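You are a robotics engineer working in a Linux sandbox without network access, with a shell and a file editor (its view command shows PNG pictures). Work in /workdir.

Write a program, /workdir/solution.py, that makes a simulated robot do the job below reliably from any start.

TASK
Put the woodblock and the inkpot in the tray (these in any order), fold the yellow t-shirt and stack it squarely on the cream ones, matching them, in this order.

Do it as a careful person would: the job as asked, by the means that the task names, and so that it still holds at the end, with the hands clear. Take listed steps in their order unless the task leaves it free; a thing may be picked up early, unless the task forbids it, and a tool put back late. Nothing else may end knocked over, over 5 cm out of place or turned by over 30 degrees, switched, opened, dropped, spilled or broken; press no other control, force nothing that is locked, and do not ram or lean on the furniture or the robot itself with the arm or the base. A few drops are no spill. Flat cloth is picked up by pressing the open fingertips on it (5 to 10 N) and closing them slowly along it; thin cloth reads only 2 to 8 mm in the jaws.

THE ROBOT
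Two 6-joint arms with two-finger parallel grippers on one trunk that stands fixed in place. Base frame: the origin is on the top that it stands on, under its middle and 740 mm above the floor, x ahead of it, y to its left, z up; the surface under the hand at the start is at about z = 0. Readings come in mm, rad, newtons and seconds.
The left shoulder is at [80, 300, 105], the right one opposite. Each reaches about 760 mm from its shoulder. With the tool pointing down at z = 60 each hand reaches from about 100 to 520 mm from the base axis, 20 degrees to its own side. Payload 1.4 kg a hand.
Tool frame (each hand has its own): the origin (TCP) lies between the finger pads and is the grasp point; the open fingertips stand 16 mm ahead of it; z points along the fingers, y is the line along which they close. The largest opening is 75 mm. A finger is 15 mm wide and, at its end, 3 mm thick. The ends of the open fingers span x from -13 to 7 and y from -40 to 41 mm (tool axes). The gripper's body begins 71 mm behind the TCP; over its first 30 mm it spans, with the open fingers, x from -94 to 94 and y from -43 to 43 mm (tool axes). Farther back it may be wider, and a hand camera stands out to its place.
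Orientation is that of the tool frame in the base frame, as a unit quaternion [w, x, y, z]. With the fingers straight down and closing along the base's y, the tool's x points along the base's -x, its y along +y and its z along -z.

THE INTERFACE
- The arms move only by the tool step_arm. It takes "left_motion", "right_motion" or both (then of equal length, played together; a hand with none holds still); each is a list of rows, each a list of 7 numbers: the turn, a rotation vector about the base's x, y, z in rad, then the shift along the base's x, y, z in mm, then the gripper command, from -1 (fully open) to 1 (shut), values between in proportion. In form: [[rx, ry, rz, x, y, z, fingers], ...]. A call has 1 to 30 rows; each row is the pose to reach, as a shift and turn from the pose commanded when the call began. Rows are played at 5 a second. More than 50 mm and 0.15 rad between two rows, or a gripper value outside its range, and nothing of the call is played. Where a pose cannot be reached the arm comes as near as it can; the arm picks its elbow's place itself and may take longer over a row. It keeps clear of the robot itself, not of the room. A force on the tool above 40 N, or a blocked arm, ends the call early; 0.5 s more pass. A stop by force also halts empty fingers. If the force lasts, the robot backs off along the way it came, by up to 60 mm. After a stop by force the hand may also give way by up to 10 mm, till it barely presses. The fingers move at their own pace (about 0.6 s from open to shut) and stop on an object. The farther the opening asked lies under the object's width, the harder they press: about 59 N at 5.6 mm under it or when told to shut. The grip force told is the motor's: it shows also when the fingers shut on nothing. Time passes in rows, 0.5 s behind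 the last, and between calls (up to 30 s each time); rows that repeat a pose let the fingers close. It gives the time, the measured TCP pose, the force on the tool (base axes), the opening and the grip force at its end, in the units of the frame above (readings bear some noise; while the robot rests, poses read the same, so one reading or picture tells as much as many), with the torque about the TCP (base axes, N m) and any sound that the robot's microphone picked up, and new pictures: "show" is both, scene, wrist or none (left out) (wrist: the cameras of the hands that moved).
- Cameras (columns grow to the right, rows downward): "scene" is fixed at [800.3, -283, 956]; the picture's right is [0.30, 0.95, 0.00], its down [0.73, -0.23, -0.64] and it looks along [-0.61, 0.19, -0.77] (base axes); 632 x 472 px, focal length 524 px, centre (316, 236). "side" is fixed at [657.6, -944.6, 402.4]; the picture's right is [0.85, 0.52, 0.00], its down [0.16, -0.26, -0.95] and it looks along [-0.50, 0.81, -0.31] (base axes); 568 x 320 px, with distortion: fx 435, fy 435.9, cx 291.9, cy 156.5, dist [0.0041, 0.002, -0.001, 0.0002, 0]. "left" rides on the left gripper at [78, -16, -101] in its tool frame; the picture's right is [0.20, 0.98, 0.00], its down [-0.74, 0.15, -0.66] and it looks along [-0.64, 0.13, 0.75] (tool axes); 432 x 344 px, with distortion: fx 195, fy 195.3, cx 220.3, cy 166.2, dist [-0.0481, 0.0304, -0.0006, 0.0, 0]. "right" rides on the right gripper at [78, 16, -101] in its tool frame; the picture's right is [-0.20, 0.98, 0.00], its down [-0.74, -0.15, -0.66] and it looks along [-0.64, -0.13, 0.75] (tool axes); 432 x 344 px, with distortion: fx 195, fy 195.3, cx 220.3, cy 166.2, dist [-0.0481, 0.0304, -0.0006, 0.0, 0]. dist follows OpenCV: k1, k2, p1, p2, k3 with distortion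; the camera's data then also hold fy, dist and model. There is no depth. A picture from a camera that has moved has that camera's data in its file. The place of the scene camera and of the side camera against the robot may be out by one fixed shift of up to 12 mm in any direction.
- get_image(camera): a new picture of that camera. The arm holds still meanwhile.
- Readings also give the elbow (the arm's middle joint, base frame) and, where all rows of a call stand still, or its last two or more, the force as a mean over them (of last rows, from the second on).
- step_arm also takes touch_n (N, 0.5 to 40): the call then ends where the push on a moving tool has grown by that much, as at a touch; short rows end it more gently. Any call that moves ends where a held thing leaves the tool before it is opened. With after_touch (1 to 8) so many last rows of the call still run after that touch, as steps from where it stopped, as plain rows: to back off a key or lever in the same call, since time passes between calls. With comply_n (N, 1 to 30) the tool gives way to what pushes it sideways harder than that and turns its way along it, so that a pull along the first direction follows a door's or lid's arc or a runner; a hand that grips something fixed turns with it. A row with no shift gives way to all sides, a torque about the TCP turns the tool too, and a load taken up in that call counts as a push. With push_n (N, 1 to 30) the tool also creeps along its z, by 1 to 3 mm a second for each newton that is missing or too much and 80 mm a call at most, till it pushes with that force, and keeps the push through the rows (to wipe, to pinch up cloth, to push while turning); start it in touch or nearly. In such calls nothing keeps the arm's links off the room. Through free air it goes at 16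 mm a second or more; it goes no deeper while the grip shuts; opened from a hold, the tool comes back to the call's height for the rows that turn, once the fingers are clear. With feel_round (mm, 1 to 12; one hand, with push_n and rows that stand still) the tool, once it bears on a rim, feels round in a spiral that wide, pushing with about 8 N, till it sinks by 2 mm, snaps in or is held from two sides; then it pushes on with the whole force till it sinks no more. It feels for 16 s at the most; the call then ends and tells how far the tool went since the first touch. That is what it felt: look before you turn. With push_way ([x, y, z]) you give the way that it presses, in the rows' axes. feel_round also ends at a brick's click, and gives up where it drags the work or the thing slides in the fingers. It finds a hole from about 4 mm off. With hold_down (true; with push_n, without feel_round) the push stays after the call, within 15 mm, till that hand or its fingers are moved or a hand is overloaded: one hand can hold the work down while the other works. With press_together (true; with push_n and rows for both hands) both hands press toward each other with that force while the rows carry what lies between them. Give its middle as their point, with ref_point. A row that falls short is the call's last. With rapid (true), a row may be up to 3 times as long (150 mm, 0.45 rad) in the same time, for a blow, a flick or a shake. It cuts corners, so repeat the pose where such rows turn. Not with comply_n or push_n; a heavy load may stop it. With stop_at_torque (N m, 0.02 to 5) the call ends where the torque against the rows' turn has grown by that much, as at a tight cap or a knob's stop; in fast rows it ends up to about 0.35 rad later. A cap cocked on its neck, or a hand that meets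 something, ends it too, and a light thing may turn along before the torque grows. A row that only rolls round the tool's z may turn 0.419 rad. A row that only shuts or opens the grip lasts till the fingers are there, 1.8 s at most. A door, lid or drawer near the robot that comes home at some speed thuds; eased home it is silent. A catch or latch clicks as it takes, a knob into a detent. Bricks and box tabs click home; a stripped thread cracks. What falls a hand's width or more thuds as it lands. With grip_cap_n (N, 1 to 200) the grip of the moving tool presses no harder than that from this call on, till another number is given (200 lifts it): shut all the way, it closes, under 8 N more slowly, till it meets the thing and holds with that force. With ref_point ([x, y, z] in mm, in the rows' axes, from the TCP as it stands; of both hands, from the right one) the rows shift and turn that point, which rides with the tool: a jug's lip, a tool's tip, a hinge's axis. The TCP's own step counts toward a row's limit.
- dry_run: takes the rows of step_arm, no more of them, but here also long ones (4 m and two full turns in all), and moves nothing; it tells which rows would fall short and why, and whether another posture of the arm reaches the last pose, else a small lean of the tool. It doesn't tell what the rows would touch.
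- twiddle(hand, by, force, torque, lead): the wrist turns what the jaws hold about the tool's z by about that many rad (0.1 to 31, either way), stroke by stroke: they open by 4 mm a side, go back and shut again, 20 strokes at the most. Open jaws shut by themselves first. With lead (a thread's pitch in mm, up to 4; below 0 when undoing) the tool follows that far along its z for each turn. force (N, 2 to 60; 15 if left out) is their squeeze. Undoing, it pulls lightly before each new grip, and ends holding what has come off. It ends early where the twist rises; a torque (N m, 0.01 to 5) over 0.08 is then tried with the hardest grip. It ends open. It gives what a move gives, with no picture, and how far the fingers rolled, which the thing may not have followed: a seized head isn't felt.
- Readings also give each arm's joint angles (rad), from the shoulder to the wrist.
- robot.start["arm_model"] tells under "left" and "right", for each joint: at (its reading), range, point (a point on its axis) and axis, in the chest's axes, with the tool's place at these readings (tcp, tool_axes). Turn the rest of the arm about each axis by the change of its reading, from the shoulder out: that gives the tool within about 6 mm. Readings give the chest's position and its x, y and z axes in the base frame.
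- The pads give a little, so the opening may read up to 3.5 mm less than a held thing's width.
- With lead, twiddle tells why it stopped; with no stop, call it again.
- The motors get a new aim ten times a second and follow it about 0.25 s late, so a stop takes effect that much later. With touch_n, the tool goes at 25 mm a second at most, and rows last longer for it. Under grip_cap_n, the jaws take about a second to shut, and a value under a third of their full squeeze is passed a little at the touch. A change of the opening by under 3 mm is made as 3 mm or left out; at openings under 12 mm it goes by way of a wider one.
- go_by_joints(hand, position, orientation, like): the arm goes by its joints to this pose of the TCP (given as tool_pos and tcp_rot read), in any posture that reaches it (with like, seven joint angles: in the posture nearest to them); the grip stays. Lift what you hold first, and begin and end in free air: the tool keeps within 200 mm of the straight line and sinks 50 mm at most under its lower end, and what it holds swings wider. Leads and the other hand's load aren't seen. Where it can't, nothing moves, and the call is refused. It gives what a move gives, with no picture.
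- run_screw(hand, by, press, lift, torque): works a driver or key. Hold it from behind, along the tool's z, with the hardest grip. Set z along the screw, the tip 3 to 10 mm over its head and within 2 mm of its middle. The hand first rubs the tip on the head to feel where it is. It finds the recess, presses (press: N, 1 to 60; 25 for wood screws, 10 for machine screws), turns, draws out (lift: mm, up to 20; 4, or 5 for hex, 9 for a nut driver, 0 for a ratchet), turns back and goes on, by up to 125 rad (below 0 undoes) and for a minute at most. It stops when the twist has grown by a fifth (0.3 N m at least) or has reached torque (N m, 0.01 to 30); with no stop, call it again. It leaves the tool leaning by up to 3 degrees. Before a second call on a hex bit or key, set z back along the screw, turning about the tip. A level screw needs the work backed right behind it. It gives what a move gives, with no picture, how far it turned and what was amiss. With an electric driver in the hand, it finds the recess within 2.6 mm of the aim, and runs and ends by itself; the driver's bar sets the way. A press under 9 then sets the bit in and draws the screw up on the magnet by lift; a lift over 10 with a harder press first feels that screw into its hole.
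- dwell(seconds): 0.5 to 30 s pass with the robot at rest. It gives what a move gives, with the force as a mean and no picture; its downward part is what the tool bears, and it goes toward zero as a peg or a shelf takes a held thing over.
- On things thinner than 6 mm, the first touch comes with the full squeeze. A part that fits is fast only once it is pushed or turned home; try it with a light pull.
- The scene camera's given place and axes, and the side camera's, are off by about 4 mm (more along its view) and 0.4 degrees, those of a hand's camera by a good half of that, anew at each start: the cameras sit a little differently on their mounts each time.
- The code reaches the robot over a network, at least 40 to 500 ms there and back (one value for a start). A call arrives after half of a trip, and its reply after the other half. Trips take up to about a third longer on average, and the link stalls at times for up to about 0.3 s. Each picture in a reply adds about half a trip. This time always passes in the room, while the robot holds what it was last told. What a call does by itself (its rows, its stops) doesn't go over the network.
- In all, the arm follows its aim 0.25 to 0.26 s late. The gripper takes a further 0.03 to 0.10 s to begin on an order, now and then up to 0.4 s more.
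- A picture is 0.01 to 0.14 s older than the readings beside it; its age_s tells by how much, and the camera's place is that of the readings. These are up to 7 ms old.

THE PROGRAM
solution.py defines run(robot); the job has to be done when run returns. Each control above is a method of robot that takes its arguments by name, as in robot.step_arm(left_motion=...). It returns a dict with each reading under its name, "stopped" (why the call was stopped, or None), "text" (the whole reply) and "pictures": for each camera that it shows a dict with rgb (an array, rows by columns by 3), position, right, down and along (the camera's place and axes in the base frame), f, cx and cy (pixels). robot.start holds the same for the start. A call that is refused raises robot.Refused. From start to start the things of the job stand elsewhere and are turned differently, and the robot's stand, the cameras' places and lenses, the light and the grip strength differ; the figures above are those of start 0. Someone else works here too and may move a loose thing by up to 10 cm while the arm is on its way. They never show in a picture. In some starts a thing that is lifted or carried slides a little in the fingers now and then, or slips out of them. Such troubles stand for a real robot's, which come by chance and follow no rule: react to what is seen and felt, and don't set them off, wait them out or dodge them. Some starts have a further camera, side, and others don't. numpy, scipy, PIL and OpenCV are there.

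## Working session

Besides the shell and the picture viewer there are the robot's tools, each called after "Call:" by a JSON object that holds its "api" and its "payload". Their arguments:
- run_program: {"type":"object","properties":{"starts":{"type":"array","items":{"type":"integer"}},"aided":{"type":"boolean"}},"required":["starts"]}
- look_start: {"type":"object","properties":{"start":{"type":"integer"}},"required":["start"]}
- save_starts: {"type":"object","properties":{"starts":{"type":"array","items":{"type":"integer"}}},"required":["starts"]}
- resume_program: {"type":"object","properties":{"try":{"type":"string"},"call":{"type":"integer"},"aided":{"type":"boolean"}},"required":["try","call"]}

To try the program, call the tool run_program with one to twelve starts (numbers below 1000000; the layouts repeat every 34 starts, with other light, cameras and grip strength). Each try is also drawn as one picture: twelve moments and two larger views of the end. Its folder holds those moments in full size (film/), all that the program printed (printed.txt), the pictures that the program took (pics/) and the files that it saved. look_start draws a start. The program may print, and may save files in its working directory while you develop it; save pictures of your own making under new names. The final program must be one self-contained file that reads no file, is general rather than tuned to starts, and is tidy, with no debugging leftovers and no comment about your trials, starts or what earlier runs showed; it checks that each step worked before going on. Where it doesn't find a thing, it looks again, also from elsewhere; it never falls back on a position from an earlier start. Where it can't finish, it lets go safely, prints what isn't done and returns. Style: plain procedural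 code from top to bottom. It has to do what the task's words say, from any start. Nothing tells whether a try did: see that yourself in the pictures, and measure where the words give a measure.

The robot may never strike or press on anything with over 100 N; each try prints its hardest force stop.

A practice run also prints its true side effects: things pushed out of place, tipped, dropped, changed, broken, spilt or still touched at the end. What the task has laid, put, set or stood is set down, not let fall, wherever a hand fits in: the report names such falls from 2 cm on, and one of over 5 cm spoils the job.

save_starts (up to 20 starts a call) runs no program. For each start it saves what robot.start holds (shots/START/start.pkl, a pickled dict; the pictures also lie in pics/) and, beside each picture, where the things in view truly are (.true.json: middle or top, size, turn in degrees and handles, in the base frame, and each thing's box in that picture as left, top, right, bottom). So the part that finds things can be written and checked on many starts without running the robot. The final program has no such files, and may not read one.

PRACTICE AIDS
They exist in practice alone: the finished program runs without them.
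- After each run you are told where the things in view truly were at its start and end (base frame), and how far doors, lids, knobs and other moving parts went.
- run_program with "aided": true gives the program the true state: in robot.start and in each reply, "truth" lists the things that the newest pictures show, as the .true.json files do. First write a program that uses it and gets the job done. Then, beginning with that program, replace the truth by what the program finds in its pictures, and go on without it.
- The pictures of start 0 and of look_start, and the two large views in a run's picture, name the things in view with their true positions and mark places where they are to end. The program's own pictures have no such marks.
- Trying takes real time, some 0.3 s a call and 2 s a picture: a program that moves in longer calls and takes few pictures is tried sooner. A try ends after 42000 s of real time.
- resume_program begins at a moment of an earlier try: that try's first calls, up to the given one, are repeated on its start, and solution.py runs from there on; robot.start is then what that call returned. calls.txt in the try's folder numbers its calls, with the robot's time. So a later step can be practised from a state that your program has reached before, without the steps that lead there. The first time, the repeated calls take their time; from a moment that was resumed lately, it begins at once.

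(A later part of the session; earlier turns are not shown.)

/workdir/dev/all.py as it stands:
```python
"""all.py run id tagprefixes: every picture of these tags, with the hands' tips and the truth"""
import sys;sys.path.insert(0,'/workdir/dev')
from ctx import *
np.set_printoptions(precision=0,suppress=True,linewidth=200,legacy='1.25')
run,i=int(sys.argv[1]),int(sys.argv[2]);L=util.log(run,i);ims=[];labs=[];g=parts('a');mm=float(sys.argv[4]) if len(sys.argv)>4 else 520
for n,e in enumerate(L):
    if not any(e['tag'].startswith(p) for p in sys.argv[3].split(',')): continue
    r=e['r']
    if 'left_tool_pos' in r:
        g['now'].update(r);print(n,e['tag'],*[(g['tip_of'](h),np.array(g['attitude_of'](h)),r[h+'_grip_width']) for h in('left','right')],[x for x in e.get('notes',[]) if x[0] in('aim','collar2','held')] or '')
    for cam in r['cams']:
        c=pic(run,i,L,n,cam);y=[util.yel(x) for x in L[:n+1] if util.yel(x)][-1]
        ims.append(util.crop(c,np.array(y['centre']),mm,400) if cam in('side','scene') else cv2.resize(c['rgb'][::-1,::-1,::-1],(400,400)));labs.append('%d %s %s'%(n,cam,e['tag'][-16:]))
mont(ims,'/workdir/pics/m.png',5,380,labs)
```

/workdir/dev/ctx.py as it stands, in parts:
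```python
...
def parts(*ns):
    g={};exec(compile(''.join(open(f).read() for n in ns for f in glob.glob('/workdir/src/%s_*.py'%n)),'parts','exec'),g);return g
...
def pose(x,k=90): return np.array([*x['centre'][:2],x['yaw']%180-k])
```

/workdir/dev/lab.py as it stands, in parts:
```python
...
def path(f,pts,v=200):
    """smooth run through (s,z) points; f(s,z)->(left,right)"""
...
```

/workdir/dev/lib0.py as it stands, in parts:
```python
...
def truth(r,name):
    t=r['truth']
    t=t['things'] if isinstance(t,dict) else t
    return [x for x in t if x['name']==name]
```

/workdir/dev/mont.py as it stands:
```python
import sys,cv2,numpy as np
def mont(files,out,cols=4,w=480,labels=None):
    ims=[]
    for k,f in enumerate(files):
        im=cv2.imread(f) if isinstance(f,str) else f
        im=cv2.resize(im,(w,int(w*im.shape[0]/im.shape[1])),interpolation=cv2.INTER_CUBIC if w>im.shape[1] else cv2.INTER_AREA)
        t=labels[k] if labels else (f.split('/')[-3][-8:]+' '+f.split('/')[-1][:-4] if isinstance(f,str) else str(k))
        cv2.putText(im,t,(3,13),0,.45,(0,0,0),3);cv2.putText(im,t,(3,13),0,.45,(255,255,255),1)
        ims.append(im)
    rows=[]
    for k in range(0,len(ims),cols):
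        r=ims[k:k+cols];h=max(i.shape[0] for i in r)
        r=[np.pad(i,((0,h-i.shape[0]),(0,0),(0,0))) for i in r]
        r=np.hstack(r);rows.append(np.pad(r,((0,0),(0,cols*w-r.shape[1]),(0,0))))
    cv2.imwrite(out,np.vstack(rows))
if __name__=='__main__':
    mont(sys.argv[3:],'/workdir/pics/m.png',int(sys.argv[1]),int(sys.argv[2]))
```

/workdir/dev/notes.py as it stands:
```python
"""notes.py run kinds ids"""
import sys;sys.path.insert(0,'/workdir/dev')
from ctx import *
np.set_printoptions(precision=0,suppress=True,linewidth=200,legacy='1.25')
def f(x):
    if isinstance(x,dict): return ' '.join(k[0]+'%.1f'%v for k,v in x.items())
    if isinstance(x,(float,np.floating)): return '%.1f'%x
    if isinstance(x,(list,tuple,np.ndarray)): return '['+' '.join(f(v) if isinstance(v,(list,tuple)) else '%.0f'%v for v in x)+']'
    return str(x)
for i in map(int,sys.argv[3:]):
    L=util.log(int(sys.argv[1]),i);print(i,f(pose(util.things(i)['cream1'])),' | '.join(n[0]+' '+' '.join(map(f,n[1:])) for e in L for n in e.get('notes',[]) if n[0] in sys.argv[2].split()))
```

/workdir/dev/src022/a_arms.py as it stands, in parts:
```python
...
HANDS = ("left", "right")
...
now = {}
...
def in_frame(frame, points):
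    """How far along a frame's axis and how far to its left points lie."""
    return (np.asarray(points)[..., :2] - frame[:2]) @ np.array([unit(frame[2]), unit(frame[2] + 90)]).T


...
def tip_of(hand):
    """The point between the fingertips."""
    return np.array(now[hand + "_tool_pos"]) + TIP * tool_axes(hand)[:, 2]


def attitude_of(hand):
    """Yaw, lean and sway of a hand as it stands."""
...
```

View /workdir/pics/m.png

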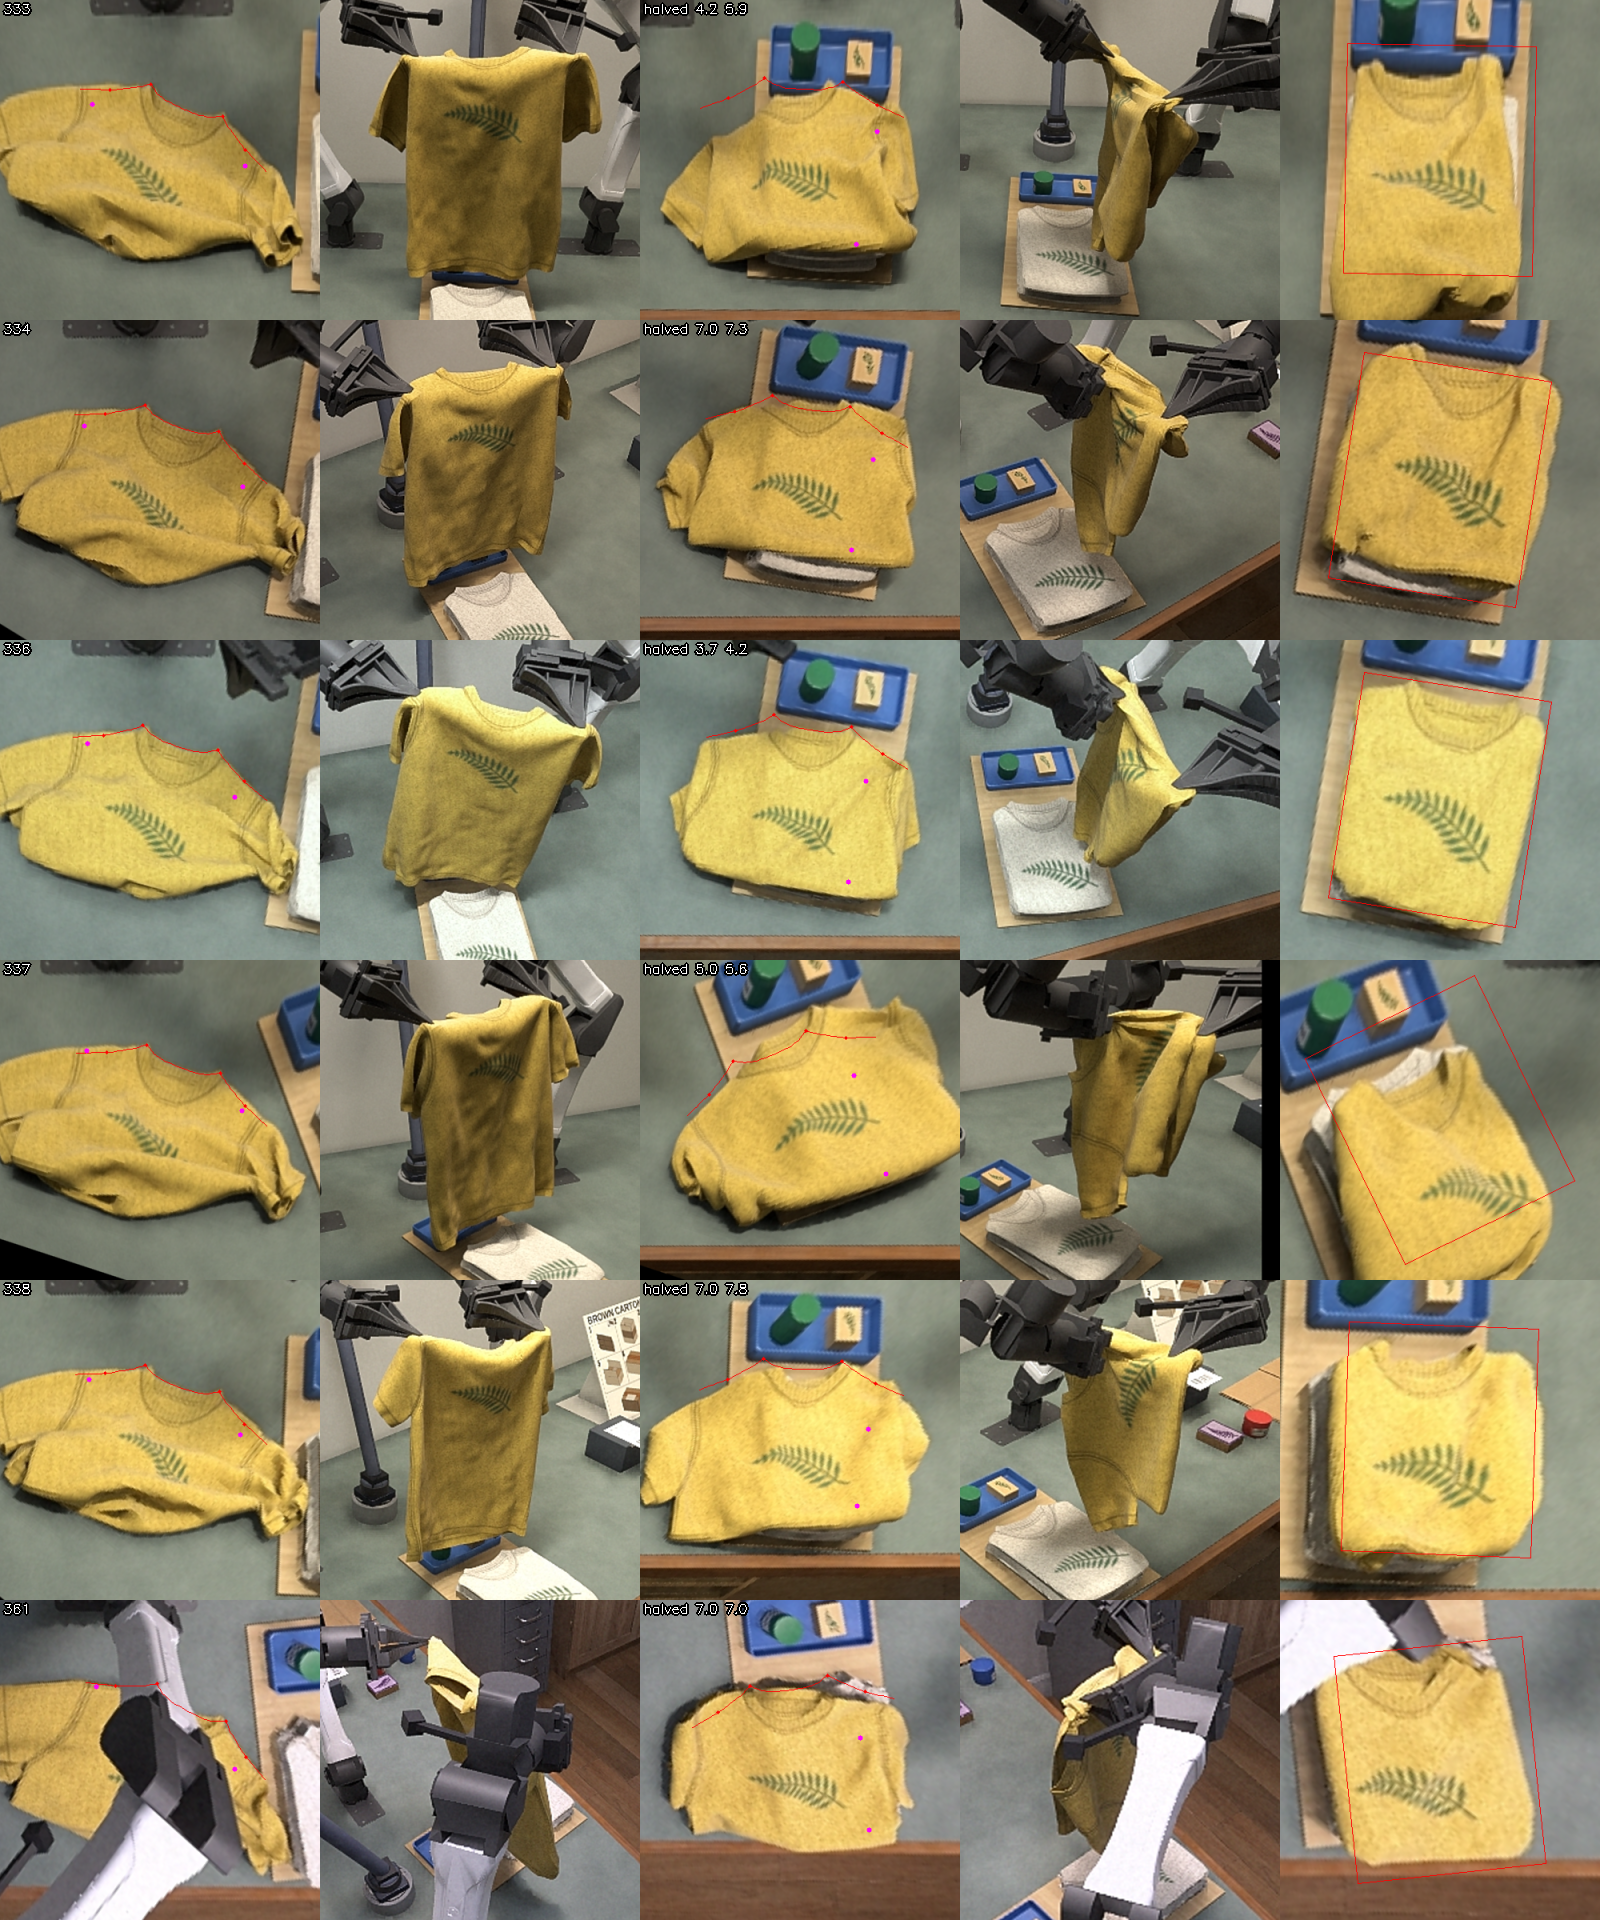

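```bash
cd /workdir; cat > dev/t47.py <<'EOF'
"""calls from a tag on, with tips in the pile frame and the pile's truth. RUN id firsttag"""
import sys;sys.path.insert(0,'/workdir/dev')
from ctx import *
g=parts('a','b','c','e');globals().update({k:v for k,v in g.items() if k[0]!='_'})
np.set_printoptions(precision=0,suppress=True,linewidth=250,legacy='1.25')
L=util.log(int(sys.argv[1]),int(sys.argv[2]));on=False;P=None
for n,e in enumerate(L):
    now.update(e['r']);on|=e['tag'].startswith(sys.argv[3])
    for x in e['r'].get('truth') or []:
        if x['name'].startswith('folded') and x['centre'][2]>30: P=pose(x)
    if on:
        print(n,e['tag'],'t%.0f'%now['time_s'],'P',P,*['%s%s%s w%.1f F%s'%(h[0],np.r_[in_frame(P,tip_of(h)),tip_of(h)[2]],np.array(attitude_of(h)),now[h+'_grip_width'],np.array(now[h+'_force'])) for h in HANDS],e['r'].get('stopped') or '',[x for x in e.get('notes',[]) if x[0] not in('tray','pile')] or '')
EOF
python3 dev/t47.py 22 337 survey | tail -42 | cut -c1-330; python3 dev/all.py 22 337 "sight_pile halve halved take_side fold_sides pat flaws"
```

```text
25 drag_out.let_go t62 P [356.  91.  21.] l[-13. 153. 168.][ 0. 15.  5.] w75.0 F[-0.  0.  0.] r[ -19. -128.  102.][146.  -5.   1.] w40.4 F[-2. -2. -2.]  
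26 see_collar.clear_view t64 P [356.  91.  21.] l[-23. 173. 173.][-15.  15.   5.] w75.0 F[-1. -0. -1.] r[-217. -167.  168.][ 45.  14. -10.] w40.4 F[2. 1. 1.]  [('collar1', 2.050517791933927, array([ 232., -197.,  -21.]), array([ 223., -201.,  -14.]))]
27 take_shoulders.hover t68 P [356.  91.  21.] l[-118. -171.   32.][-121.   15.   -1.] w60.0 F[ 1. -2.  2.] r[-267. -350.   39.][-81.   1.  -0.] w60.0 F[ 1. -0. -0.]  [('collar2', 0, array([-14.,   1.])), ('collar2', 0, array([-7., -3.]))]
28 take_shoulders.pinch t70 P [356.  91.  21.] l[-123. -157.    9.][-121.   15.    0.] w28.0 F[1. 0. 1.] r[-282. -343.    7.][-81.   0.   0.] w28.0 F[-1. -1.  2.]  
29 take_shoulders.pinch t73 P [356.  91.  21.] l[-121. -163.    7.][-121.   16.    2.] w0.0 F[ 1. -0.  7.] r[-277. -344.    3.][-81.  -0.   1.] w2.4 F[ 0. -2. 10.]  [('held', {'left': 0.0, 'right': 2.4})]
30 take_shoulders.let_go t75 P [356.  91.  21.] l[-118. -150.   27.][-121.   15.    0.] w27.6 F[-1. -0. -0.] r[-277. -344.    3.][-81.  -0.   1.] w2.4 F[ 0. -2.  9.]  
31 take_shoulders.pinch t76 P [356.  91.  21.] l[-125. -170.   17.][-121.   15.    1.] w27.6 F[ 2. -2.  0.] r[-277. -344.    3.][-81.  -0.   0.] w2.4 F[-1. -1. 10.]  
32 take_shoulders.pinch t79 P [356.  91.  21.] l[-124. -175.    7.][-121.   16.    3.] w2.6 F[1. 0. 9.] r[-277. -344.    3.][-81.  -0.   0.] w2.4 F[-1. -1.  9.]  [('held', {'left': 2.6})]
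33 halve.carry t84 P [356.  91.  21.] l[-104.   91.  479.][-77.  38.  73.] w2.4 F[ 2. -0. -0.] r[-142. -139.  490.][-37.  14.  68.] w2.2 F[ 0.  1. -2.]  
34 halve.carry t84 P [356.  91.  21.] l[-104.   91.  479.][-77.  38.  73.] w2.4 F[ 2. -0. -0.] r[-142. -139.  490.][-37.  14.  68.] w2.2 F[ 0.  1. -2.]  
35 halve.carry t88 P [356.  91.  21.] l[162.  60. 240.][-76.   0.  36.] w2.2 F[ 2. -1.  1.] r[ 145. -168.  236.][-36.  25.  46.] w2.2 F[-0. -0. -0.]  
36 halve.carry t88 P [356.  91.  21.] l[162.  60. 240.][-76.   0.  36.] w2.2 F[ 2. -1.  1.] r[ 145. -168.  236.][-36.  25.  46.] w2.2 F[-0. -0. -0.]  
37 halve.carry t90 P [356.  91.  21.] l[-49.  56.  77.][-76.   6.   1.] w2.2 F[ 2. -2.  1.] r[ -37. -175.   74.][-36.   9.   0.] w2.2 F[3. 2. 1.]  
38 halve.carry t92 P [356.  91.  21.] l[-71.  56.  58.][-76.   6.   0.] w2.2 F[ 2. -1.  2.] r[ -58. -176.   56.][-37.  10.   0.] w2.2 F[3. 3. 0.]  
39 halve.let_go t93 P [356.  91.  21.] l[-75.  64. 101.][-77.   4.  -1.] w34.2 F[-0.  0. -1.] r[ -65. -177.   97.][-37.  10.  -1.] w34.2 F[-1. -0. -1.]  
40 halved_length.clear_view t95 P [356.  91.  21.] l[-63. 130. 169.][-30.  15.  -0.] w34.2 F[ 1. -1.  0.] r[-201. -224.  174.][30. 15.  5.] w34.2 F[-1.  0. -0.]  [('lengths', [252.5, 256.5, 254.5], array([276.,   4.,  22.]))]
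41 take_side.hover t97 P [356.  91.  21.] l[122.  40.  85.][23.  5.  0.] w60.2 F[-2.  0. -0.] r[-201. -225.  174.][30. 15.  5.] w34.2 F[0. 0. 0.]  [('aim', 'left', array([227.,  87.]), array([227.,  87.]))]
42 take_side.pinch t99 P [356.  91.  21.] l[115.  41.  53.][23.  5.  0.] w60.2 F[ 2. -1.  0.] r[-201. -224.  174.][30. 15.  5.] w34.2 F[-1. -0. -0.]  
43 take_side.pinch t104 P [354.  89.  23.] l[125.  33.  13.][23.  7. -1.] w1.8 F[2. 0. 9.] r[-206. -216.  173.][30. 15.  5.] w34.2 F[-1. -0.  0.]  [('held', {'left': 1.8})]
44 take_side.let_go t106 P [347.  87.  23.] l[125.  36.  36.][23.  5. -0.] w59.6 F[ 4. -1.  1.] r[-198. -217.  173.][30. 15.  5.] w34.2 F[-0.  1.  0.]  
45 take_side.pinch t107 P [347.  86.  23.] l[116.  37.  60.][23.  5.  0.] w59.6 F[ 0. -0.  1.] r[-198. -216.  173.][30. 15.  5.] w34.2 F[-0. -0.  0.]  
46 take_side.pinch t115 P [345.  86.  24.] l[131.  27.  13.][23.  8. -2.] w5.0 F[ 2.  0. 10.] r[-200. -214.  173.][30. 15.  5.] w34.2 F[0. 0. 1.]  [('held', {'left': 5.0})]
47 take_side.hover t117 P [345.  85.  24.] l[130.  29.  10.][ 22.  -5. -26.] w5.0 F[1. 3. 8.] r[-13.  44.  80.][23. 25.  1.] w60.2 F[1. 2. 0.]  [('aim', 'right', array([79., 87.]), array([85., 87.]))]
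48 take_side.pinch t119 P [345.  85.  24.] l[130.  29.  10.][ 22.  -5. -25.] w5.0 F[-0.  3.  7.] r[-16.  39.  66.][23. 26.  1.] w60.0 F[-1.  1.  6.]  
49 take_side.pinch t126 P [345.  85.  24.] l[130.  29.  10.][ 22.  -5. -25.] w5.0 F[1. 2. 7.] r[-11.  43.  64.][22. 28.  3.] w5.6 F[-1. -0. 12.]  [('held', {'right': 5.6}), ('sags', {'left': -7.800000000000001, 'right': 12.921319693575102})]
50 fold_sides.carry t130 P [344.  83.  26.] l[117.  68. 388.][ 21.  13. -66.] w5.0 F[-0. -1. -1.] r[-26.  49. 405.][24. 25. 72.] w5.2 F[-0. -2. -1.]  
51 fold_sides.carry t130 P [344.  83.  26.] l[117.  68. 388.][ 21.  13. -66.] w5.0 F[-0. -1. -1.] r[-26.  49. 405.][24. 25. 72.] w5.2 F[-0. -2. -1.]  
52 fold_sides.carry t133 P [344.  83.  26.] l[ 123. -111.  201.][ 22.   5. -46.] w5.0 F[ 0.  0. -0.] r[ -27. -106.  219.][21.  9. 55.] w5.2 F[ 0.  0. -1.]  
53 fold_sides.carry t133 P [344.  83.  26.] l[ 123. -111.  201.][ 22.   5. -46.] w5.0 F[ 0.  0. -0.] r[ -27. -106.  219.][21.  9. 55.] w5.2 F[ 0.  0. -1.]  
54 fold_sides.carry t136 P [344.  83.  26.] l[129.  46.  65.][ 22.  -0. -39.] w5.0 F[1. 0. 1.] r[-24.  57.  91.][22. 30.  1.] w3.6 F[ 0.  1. -0.]  
55 fold_sides.carry t136 P [344.  83.  26.] l[132.  56.  56.][ 22.   0. -40.] w5.0 F[ 0. -1. -0.] r[-19.  65.  73.][22. 30.  0.] w3.6 F[-1. -2.  1.]  
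56 fold_sides.let_go t138 P [344.  83.  26.] l[135.  76.  99.][ 22.   0. -40.] w24.4 F[-0. -1. -1.] r[-29.  67. 106.][22. 30. -1.] w24.4 F[1. 2. 0.]  
57 pat t138 P [344.  83.  26.] l[135.  76.  99.][ 22.   0. -40.] w24.4 F[-0. -1. -1.] r[-29.  67. 106.][22. 30. -1.] w24.4 F[1. 2. 0.]  
58 pat t138 P [344.  83.  26.] l[135.  76.  99.][ 22.   0. -40.] w24.4 F[-0. -1. -1.] r[-29.  67. 106.][22. 30. -1.] w24.4 F[1. 2. 0.]  [('laid', array([ -73., -116.]), array([146.,  60.]), array([-70.,  -2.]), 44.0)]
59 pat.hover t141 P [344.  83.  26.] l[-14.  62. 120.][-35.  -0.  -1.] w30.4 F[0. 0. 1.] r[-212. -319.  175.][-0. 15.  0.] w24.4 F[ 0. -0.  1.]  
60 pat.pat t148 P [344.  83.  26.] l[113. -36. 114.][-26.  16.   0.] w30.4 F[-1.  0. -1.] r[-212. -319.  175.][-0. 15.  0.] w24.4 F[1. 0. 0.]  
61 pat.pat t152 P [344.  83.  26.] l[-25. -64. 111.][-45.  10.   0.] w30.4 F[-0.  1. -1.] r[-212. -319.  175.][-0. 15.  0.] w24.4 F[ 1. -0.  0.]  
62 flaws.clear_view t154 P [344.  83.  26.] l[-39. 132. 174.][-30.  15.  -0.] w30.4 F[ 0. -1.  1.] r[-227. -319.  173.][-0. 15. -0.] w24.4 F[ 0.  1. -0.]  [('outline', array([ -91., -126.]), array([146.,  70.]), 85.27183659410353)]
63 flaws t154 P [344.  83.  26.] l[-39. 132. 174.][-30.  15.  -0.] w30.4 F[ 0. -1.  1.] r[-227. -319.  173.][-0. 15. -0.] w24.4 F[ 0.  1. -0.]  [('end', array([ -73., -120.]), array([148.,  62.]), array([-68.,  -3.]), 35.0)]
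64 flaws.wrist_views t156 P [344.  83.  26.] l[-39. 132. 173.][-30.  15.   0.] w30.4 F[ 0.  0. -0.] r[-225. -351.  169.][-0. 15.  0.] w50.4 F[-1.  0. -2.]  
65 flaws.wrist_views t157 P [344.  83.  26.] l[ 69. -48. 167.][ 1. 20. -5.] w74.8 F[-3.  1. -1.] r[-225. -351.  169.][-0. 15.  0.] w50.4 F[ 0.  0. -0.]  
66 flaws.wrist_views t159 P [344.  83.  26.] l[-33.  34. 170.][-0. 19. -5.] w74.8 F[ 1. -1.  1.] r[-225. -351.  169.][-0. 15.  0.] w50.4 F[-0. -0. -0.]  Traceback (most recent call last):
  File "/workdir/dev/all.py", line 14, in <module>
    mont(ims,'/workdir/pics/m.png',5,380,labs)
    ~~~~^^^^^^^^^^^^^^^^^^^^^^^^^^^^^^^^^^^^^^
  File "/workdir/dev/mont.py", line 15, in mont
    cv2.imwrite(out,np.vstack(rows))
                    ~~~~~~~~~^^^^^^
    return _nx.concatenate(arrs, 0, dtype=dtype, casting=casting)
           ~~~~~~~~~~~~~~~^^^^^^^^^^^^^^^^^^^^^^^^^^^^^^^^^^^^^^^
ValueError: need at least one array to concatenate
```

View /workdir/pics/m.png

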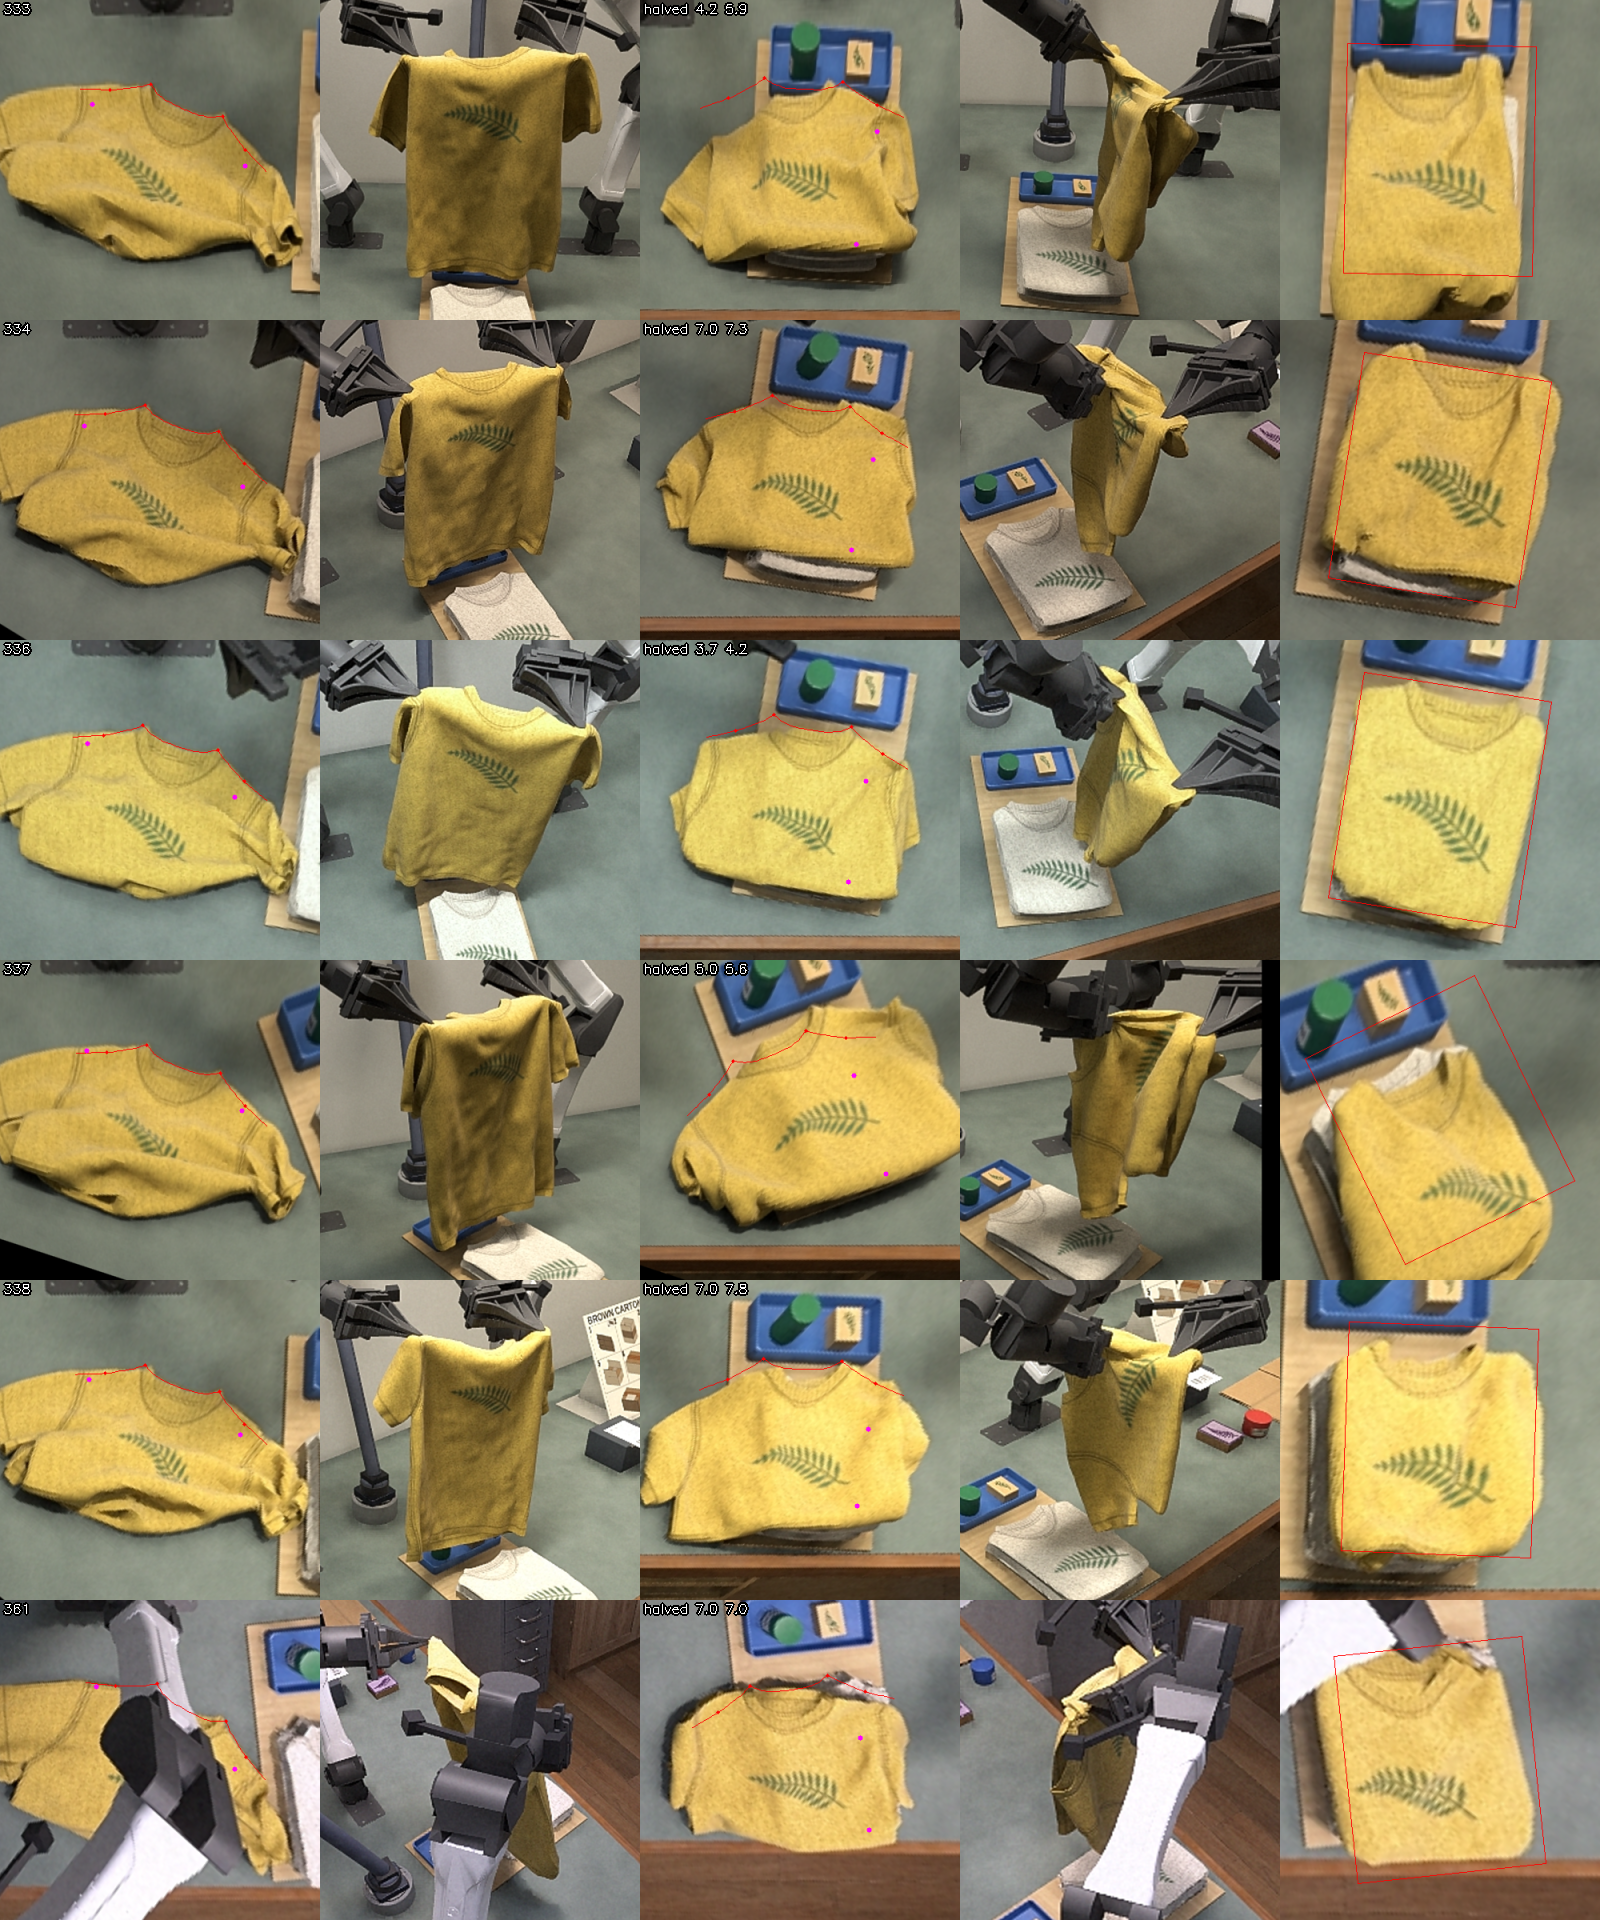

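```bash
cd /workdir; cat dev/all.py | head -20; python3 dev/notes.py 22 "sight lengths aim sags" 306 310 318 321 324 331 333 334 336 337 338 361 | cut -c1-420; python3 dev/t37.py 22:337,333,338,310,324,321
```

```text
"""all.py run id tagprefixes: every picture of these tags, with the hands' tips and the truth"""
import sys;sys.path.insert(0,'/workdir/dev')
from ctx import *
np.set_printoptions(precision=0,suppress=True,linewidth=200,legacy='1.25')
run,i=int(sys.argv[1]),int(sys.argv[2]);L=util.log(run,i);ims=[];labs=[];g=parts('a');mm=float(sys.argv[4]) if len(sys.argv)>4 else 520
for n,e in enumerate(L):
    if not any(e['tag'].startswith(p) for p in sys.argv[3].split(',')): continue
    r=e['r']
    if 'left_tool_pos' in r:
        g['now'].update(r);print(n,e['tag'],*[(g['tip_of'](h),np.array(g['attitude_of'](h)),r[h+'_grip_width']) for h in('left','right')],[x for x in e.get('notes',[]) if x[0] in('aim','collar2','held')] or '')
    for cam in r['cams']:
        c=pic(run,i,L,n,cam);y=[util.yel(x) for x in L[:n+1] if util.yel(x)][-1]
        ims.append(util.crop(c,np.array(y['centre']),mm,400) if cam in('side','scene') else cv2.resize(c['rgb'][::-1,::-1,::-1],(400,400)));labs.append('%d %s %s'%(n,cam,e['tag'][-16:]))
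mont(ims,'/workdir/pics/m.png',5,380,labs)
306 [359 42 -2] sight left [0 -7] [362 40 0] | sight right [0 9] [362 40 0] | lengths [236 236 236] [238 -1 -0] | aim left [209 84] [225 84] | aim right [79 90] [72 90] | sags l0.9 r3.5
310 [412 34 -2] sight left [-20 -1] [420 30 -2] | sight right [2 -6] [420 30 -2] | lengths [232 226 222] [288 -10 -2] | aim left [200 88] [214 88] | aim right [79 86] [63 86] | sags l-3.7 r-3.6
318 [366 27 2] sight left [-8 -5] [376 26 3] | sight right [-13 1] [376 26 3] | lengths [228 230 230] [247 -24 2] | aim left [202 86] [221 86] | aim right [79 88] [71 88] | sags l3.5 r-1.3
321 [388 93 14] sight left [-16 7] [400 36 13] | sight right [-10 8] [400 36 13] | lengths [228 232 234] [276 -27 13] | aim left [203 87] [210 87] | aim right [79 87] [64 87] | sags l-4.1 r1.8
324 [373 79 9] sight left [-3 4] [372 76 10] | sight right [0 0] [372 76 10] | lengths [230 230 230] [257 15 10] | aim left [202 88] [203 88] | aim right [79 86] [80 86] | sags l-4.5 r0.8
331 [398 7 6] sight left [-14 7] [398 6 7] | sight right [0 4] [398 6 7] | lengths [220 220 220] [276 -47 6] | aim left [194 88] [201 88] | aim right [79 86] [72 86] | sags l-4.2 r1.6
333 [371 -3 -2] sight left [-22 -1] [394 -6 -2] | sight right [-42 36] [394 -6 -2] | lengths [230 230 230] [251 -43 -3] | aim left [204 87] [226 87] | aim right [79 87] [58 87] | sags l1.5 r11.1
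334 [378 4 -8] sight left [-4 5] [370 0 -7] | sight right [4 15] [370 0 -7] | lengths [212 212 212] [244 -18 -8] | aim left [185 85] [198 85] | aim right [79 89] [67 89] | sags l-3.0 r6.3
336 [370 -3 -8] sight left [-3 7] [376 -16 -8] | sight right [-9 10] [376 -16 -8] | lengths [234 234 232] [245 -31 -9] | aim left [206 86] [217 86] | aim right [79 88] [71 88] | sags l4.2 r-1.1
337 [356 91 21] sight left [-39 -97] [375 90 22] | sight right [-38 31] [375 90 22] | lengths [252 256 254] [276 4 22] | aim left [227 87] [227 87] | aim right [79 87] [85 87] | sags l-7.8 r12.9
338 [407 36 -2] sight left [-13 13] [420 19 -1] | sight right [-11 7] [420 19 -1] | lengths [234 230 224] [286 -11 -2] | aim left [202 88] [202 88] | aim right [79 86] [95 86] | sags l0.2 r-1.1
361 [342 5 7] sight left [14 6] [324 -10 8] | sight right [16 9] [324 -10 8] | lengths [238 240 242] [220 -61 8] | aim left [212 86] [221 86] | aim right [79 88] [96 88] | sags l-0.3 r0.2
```

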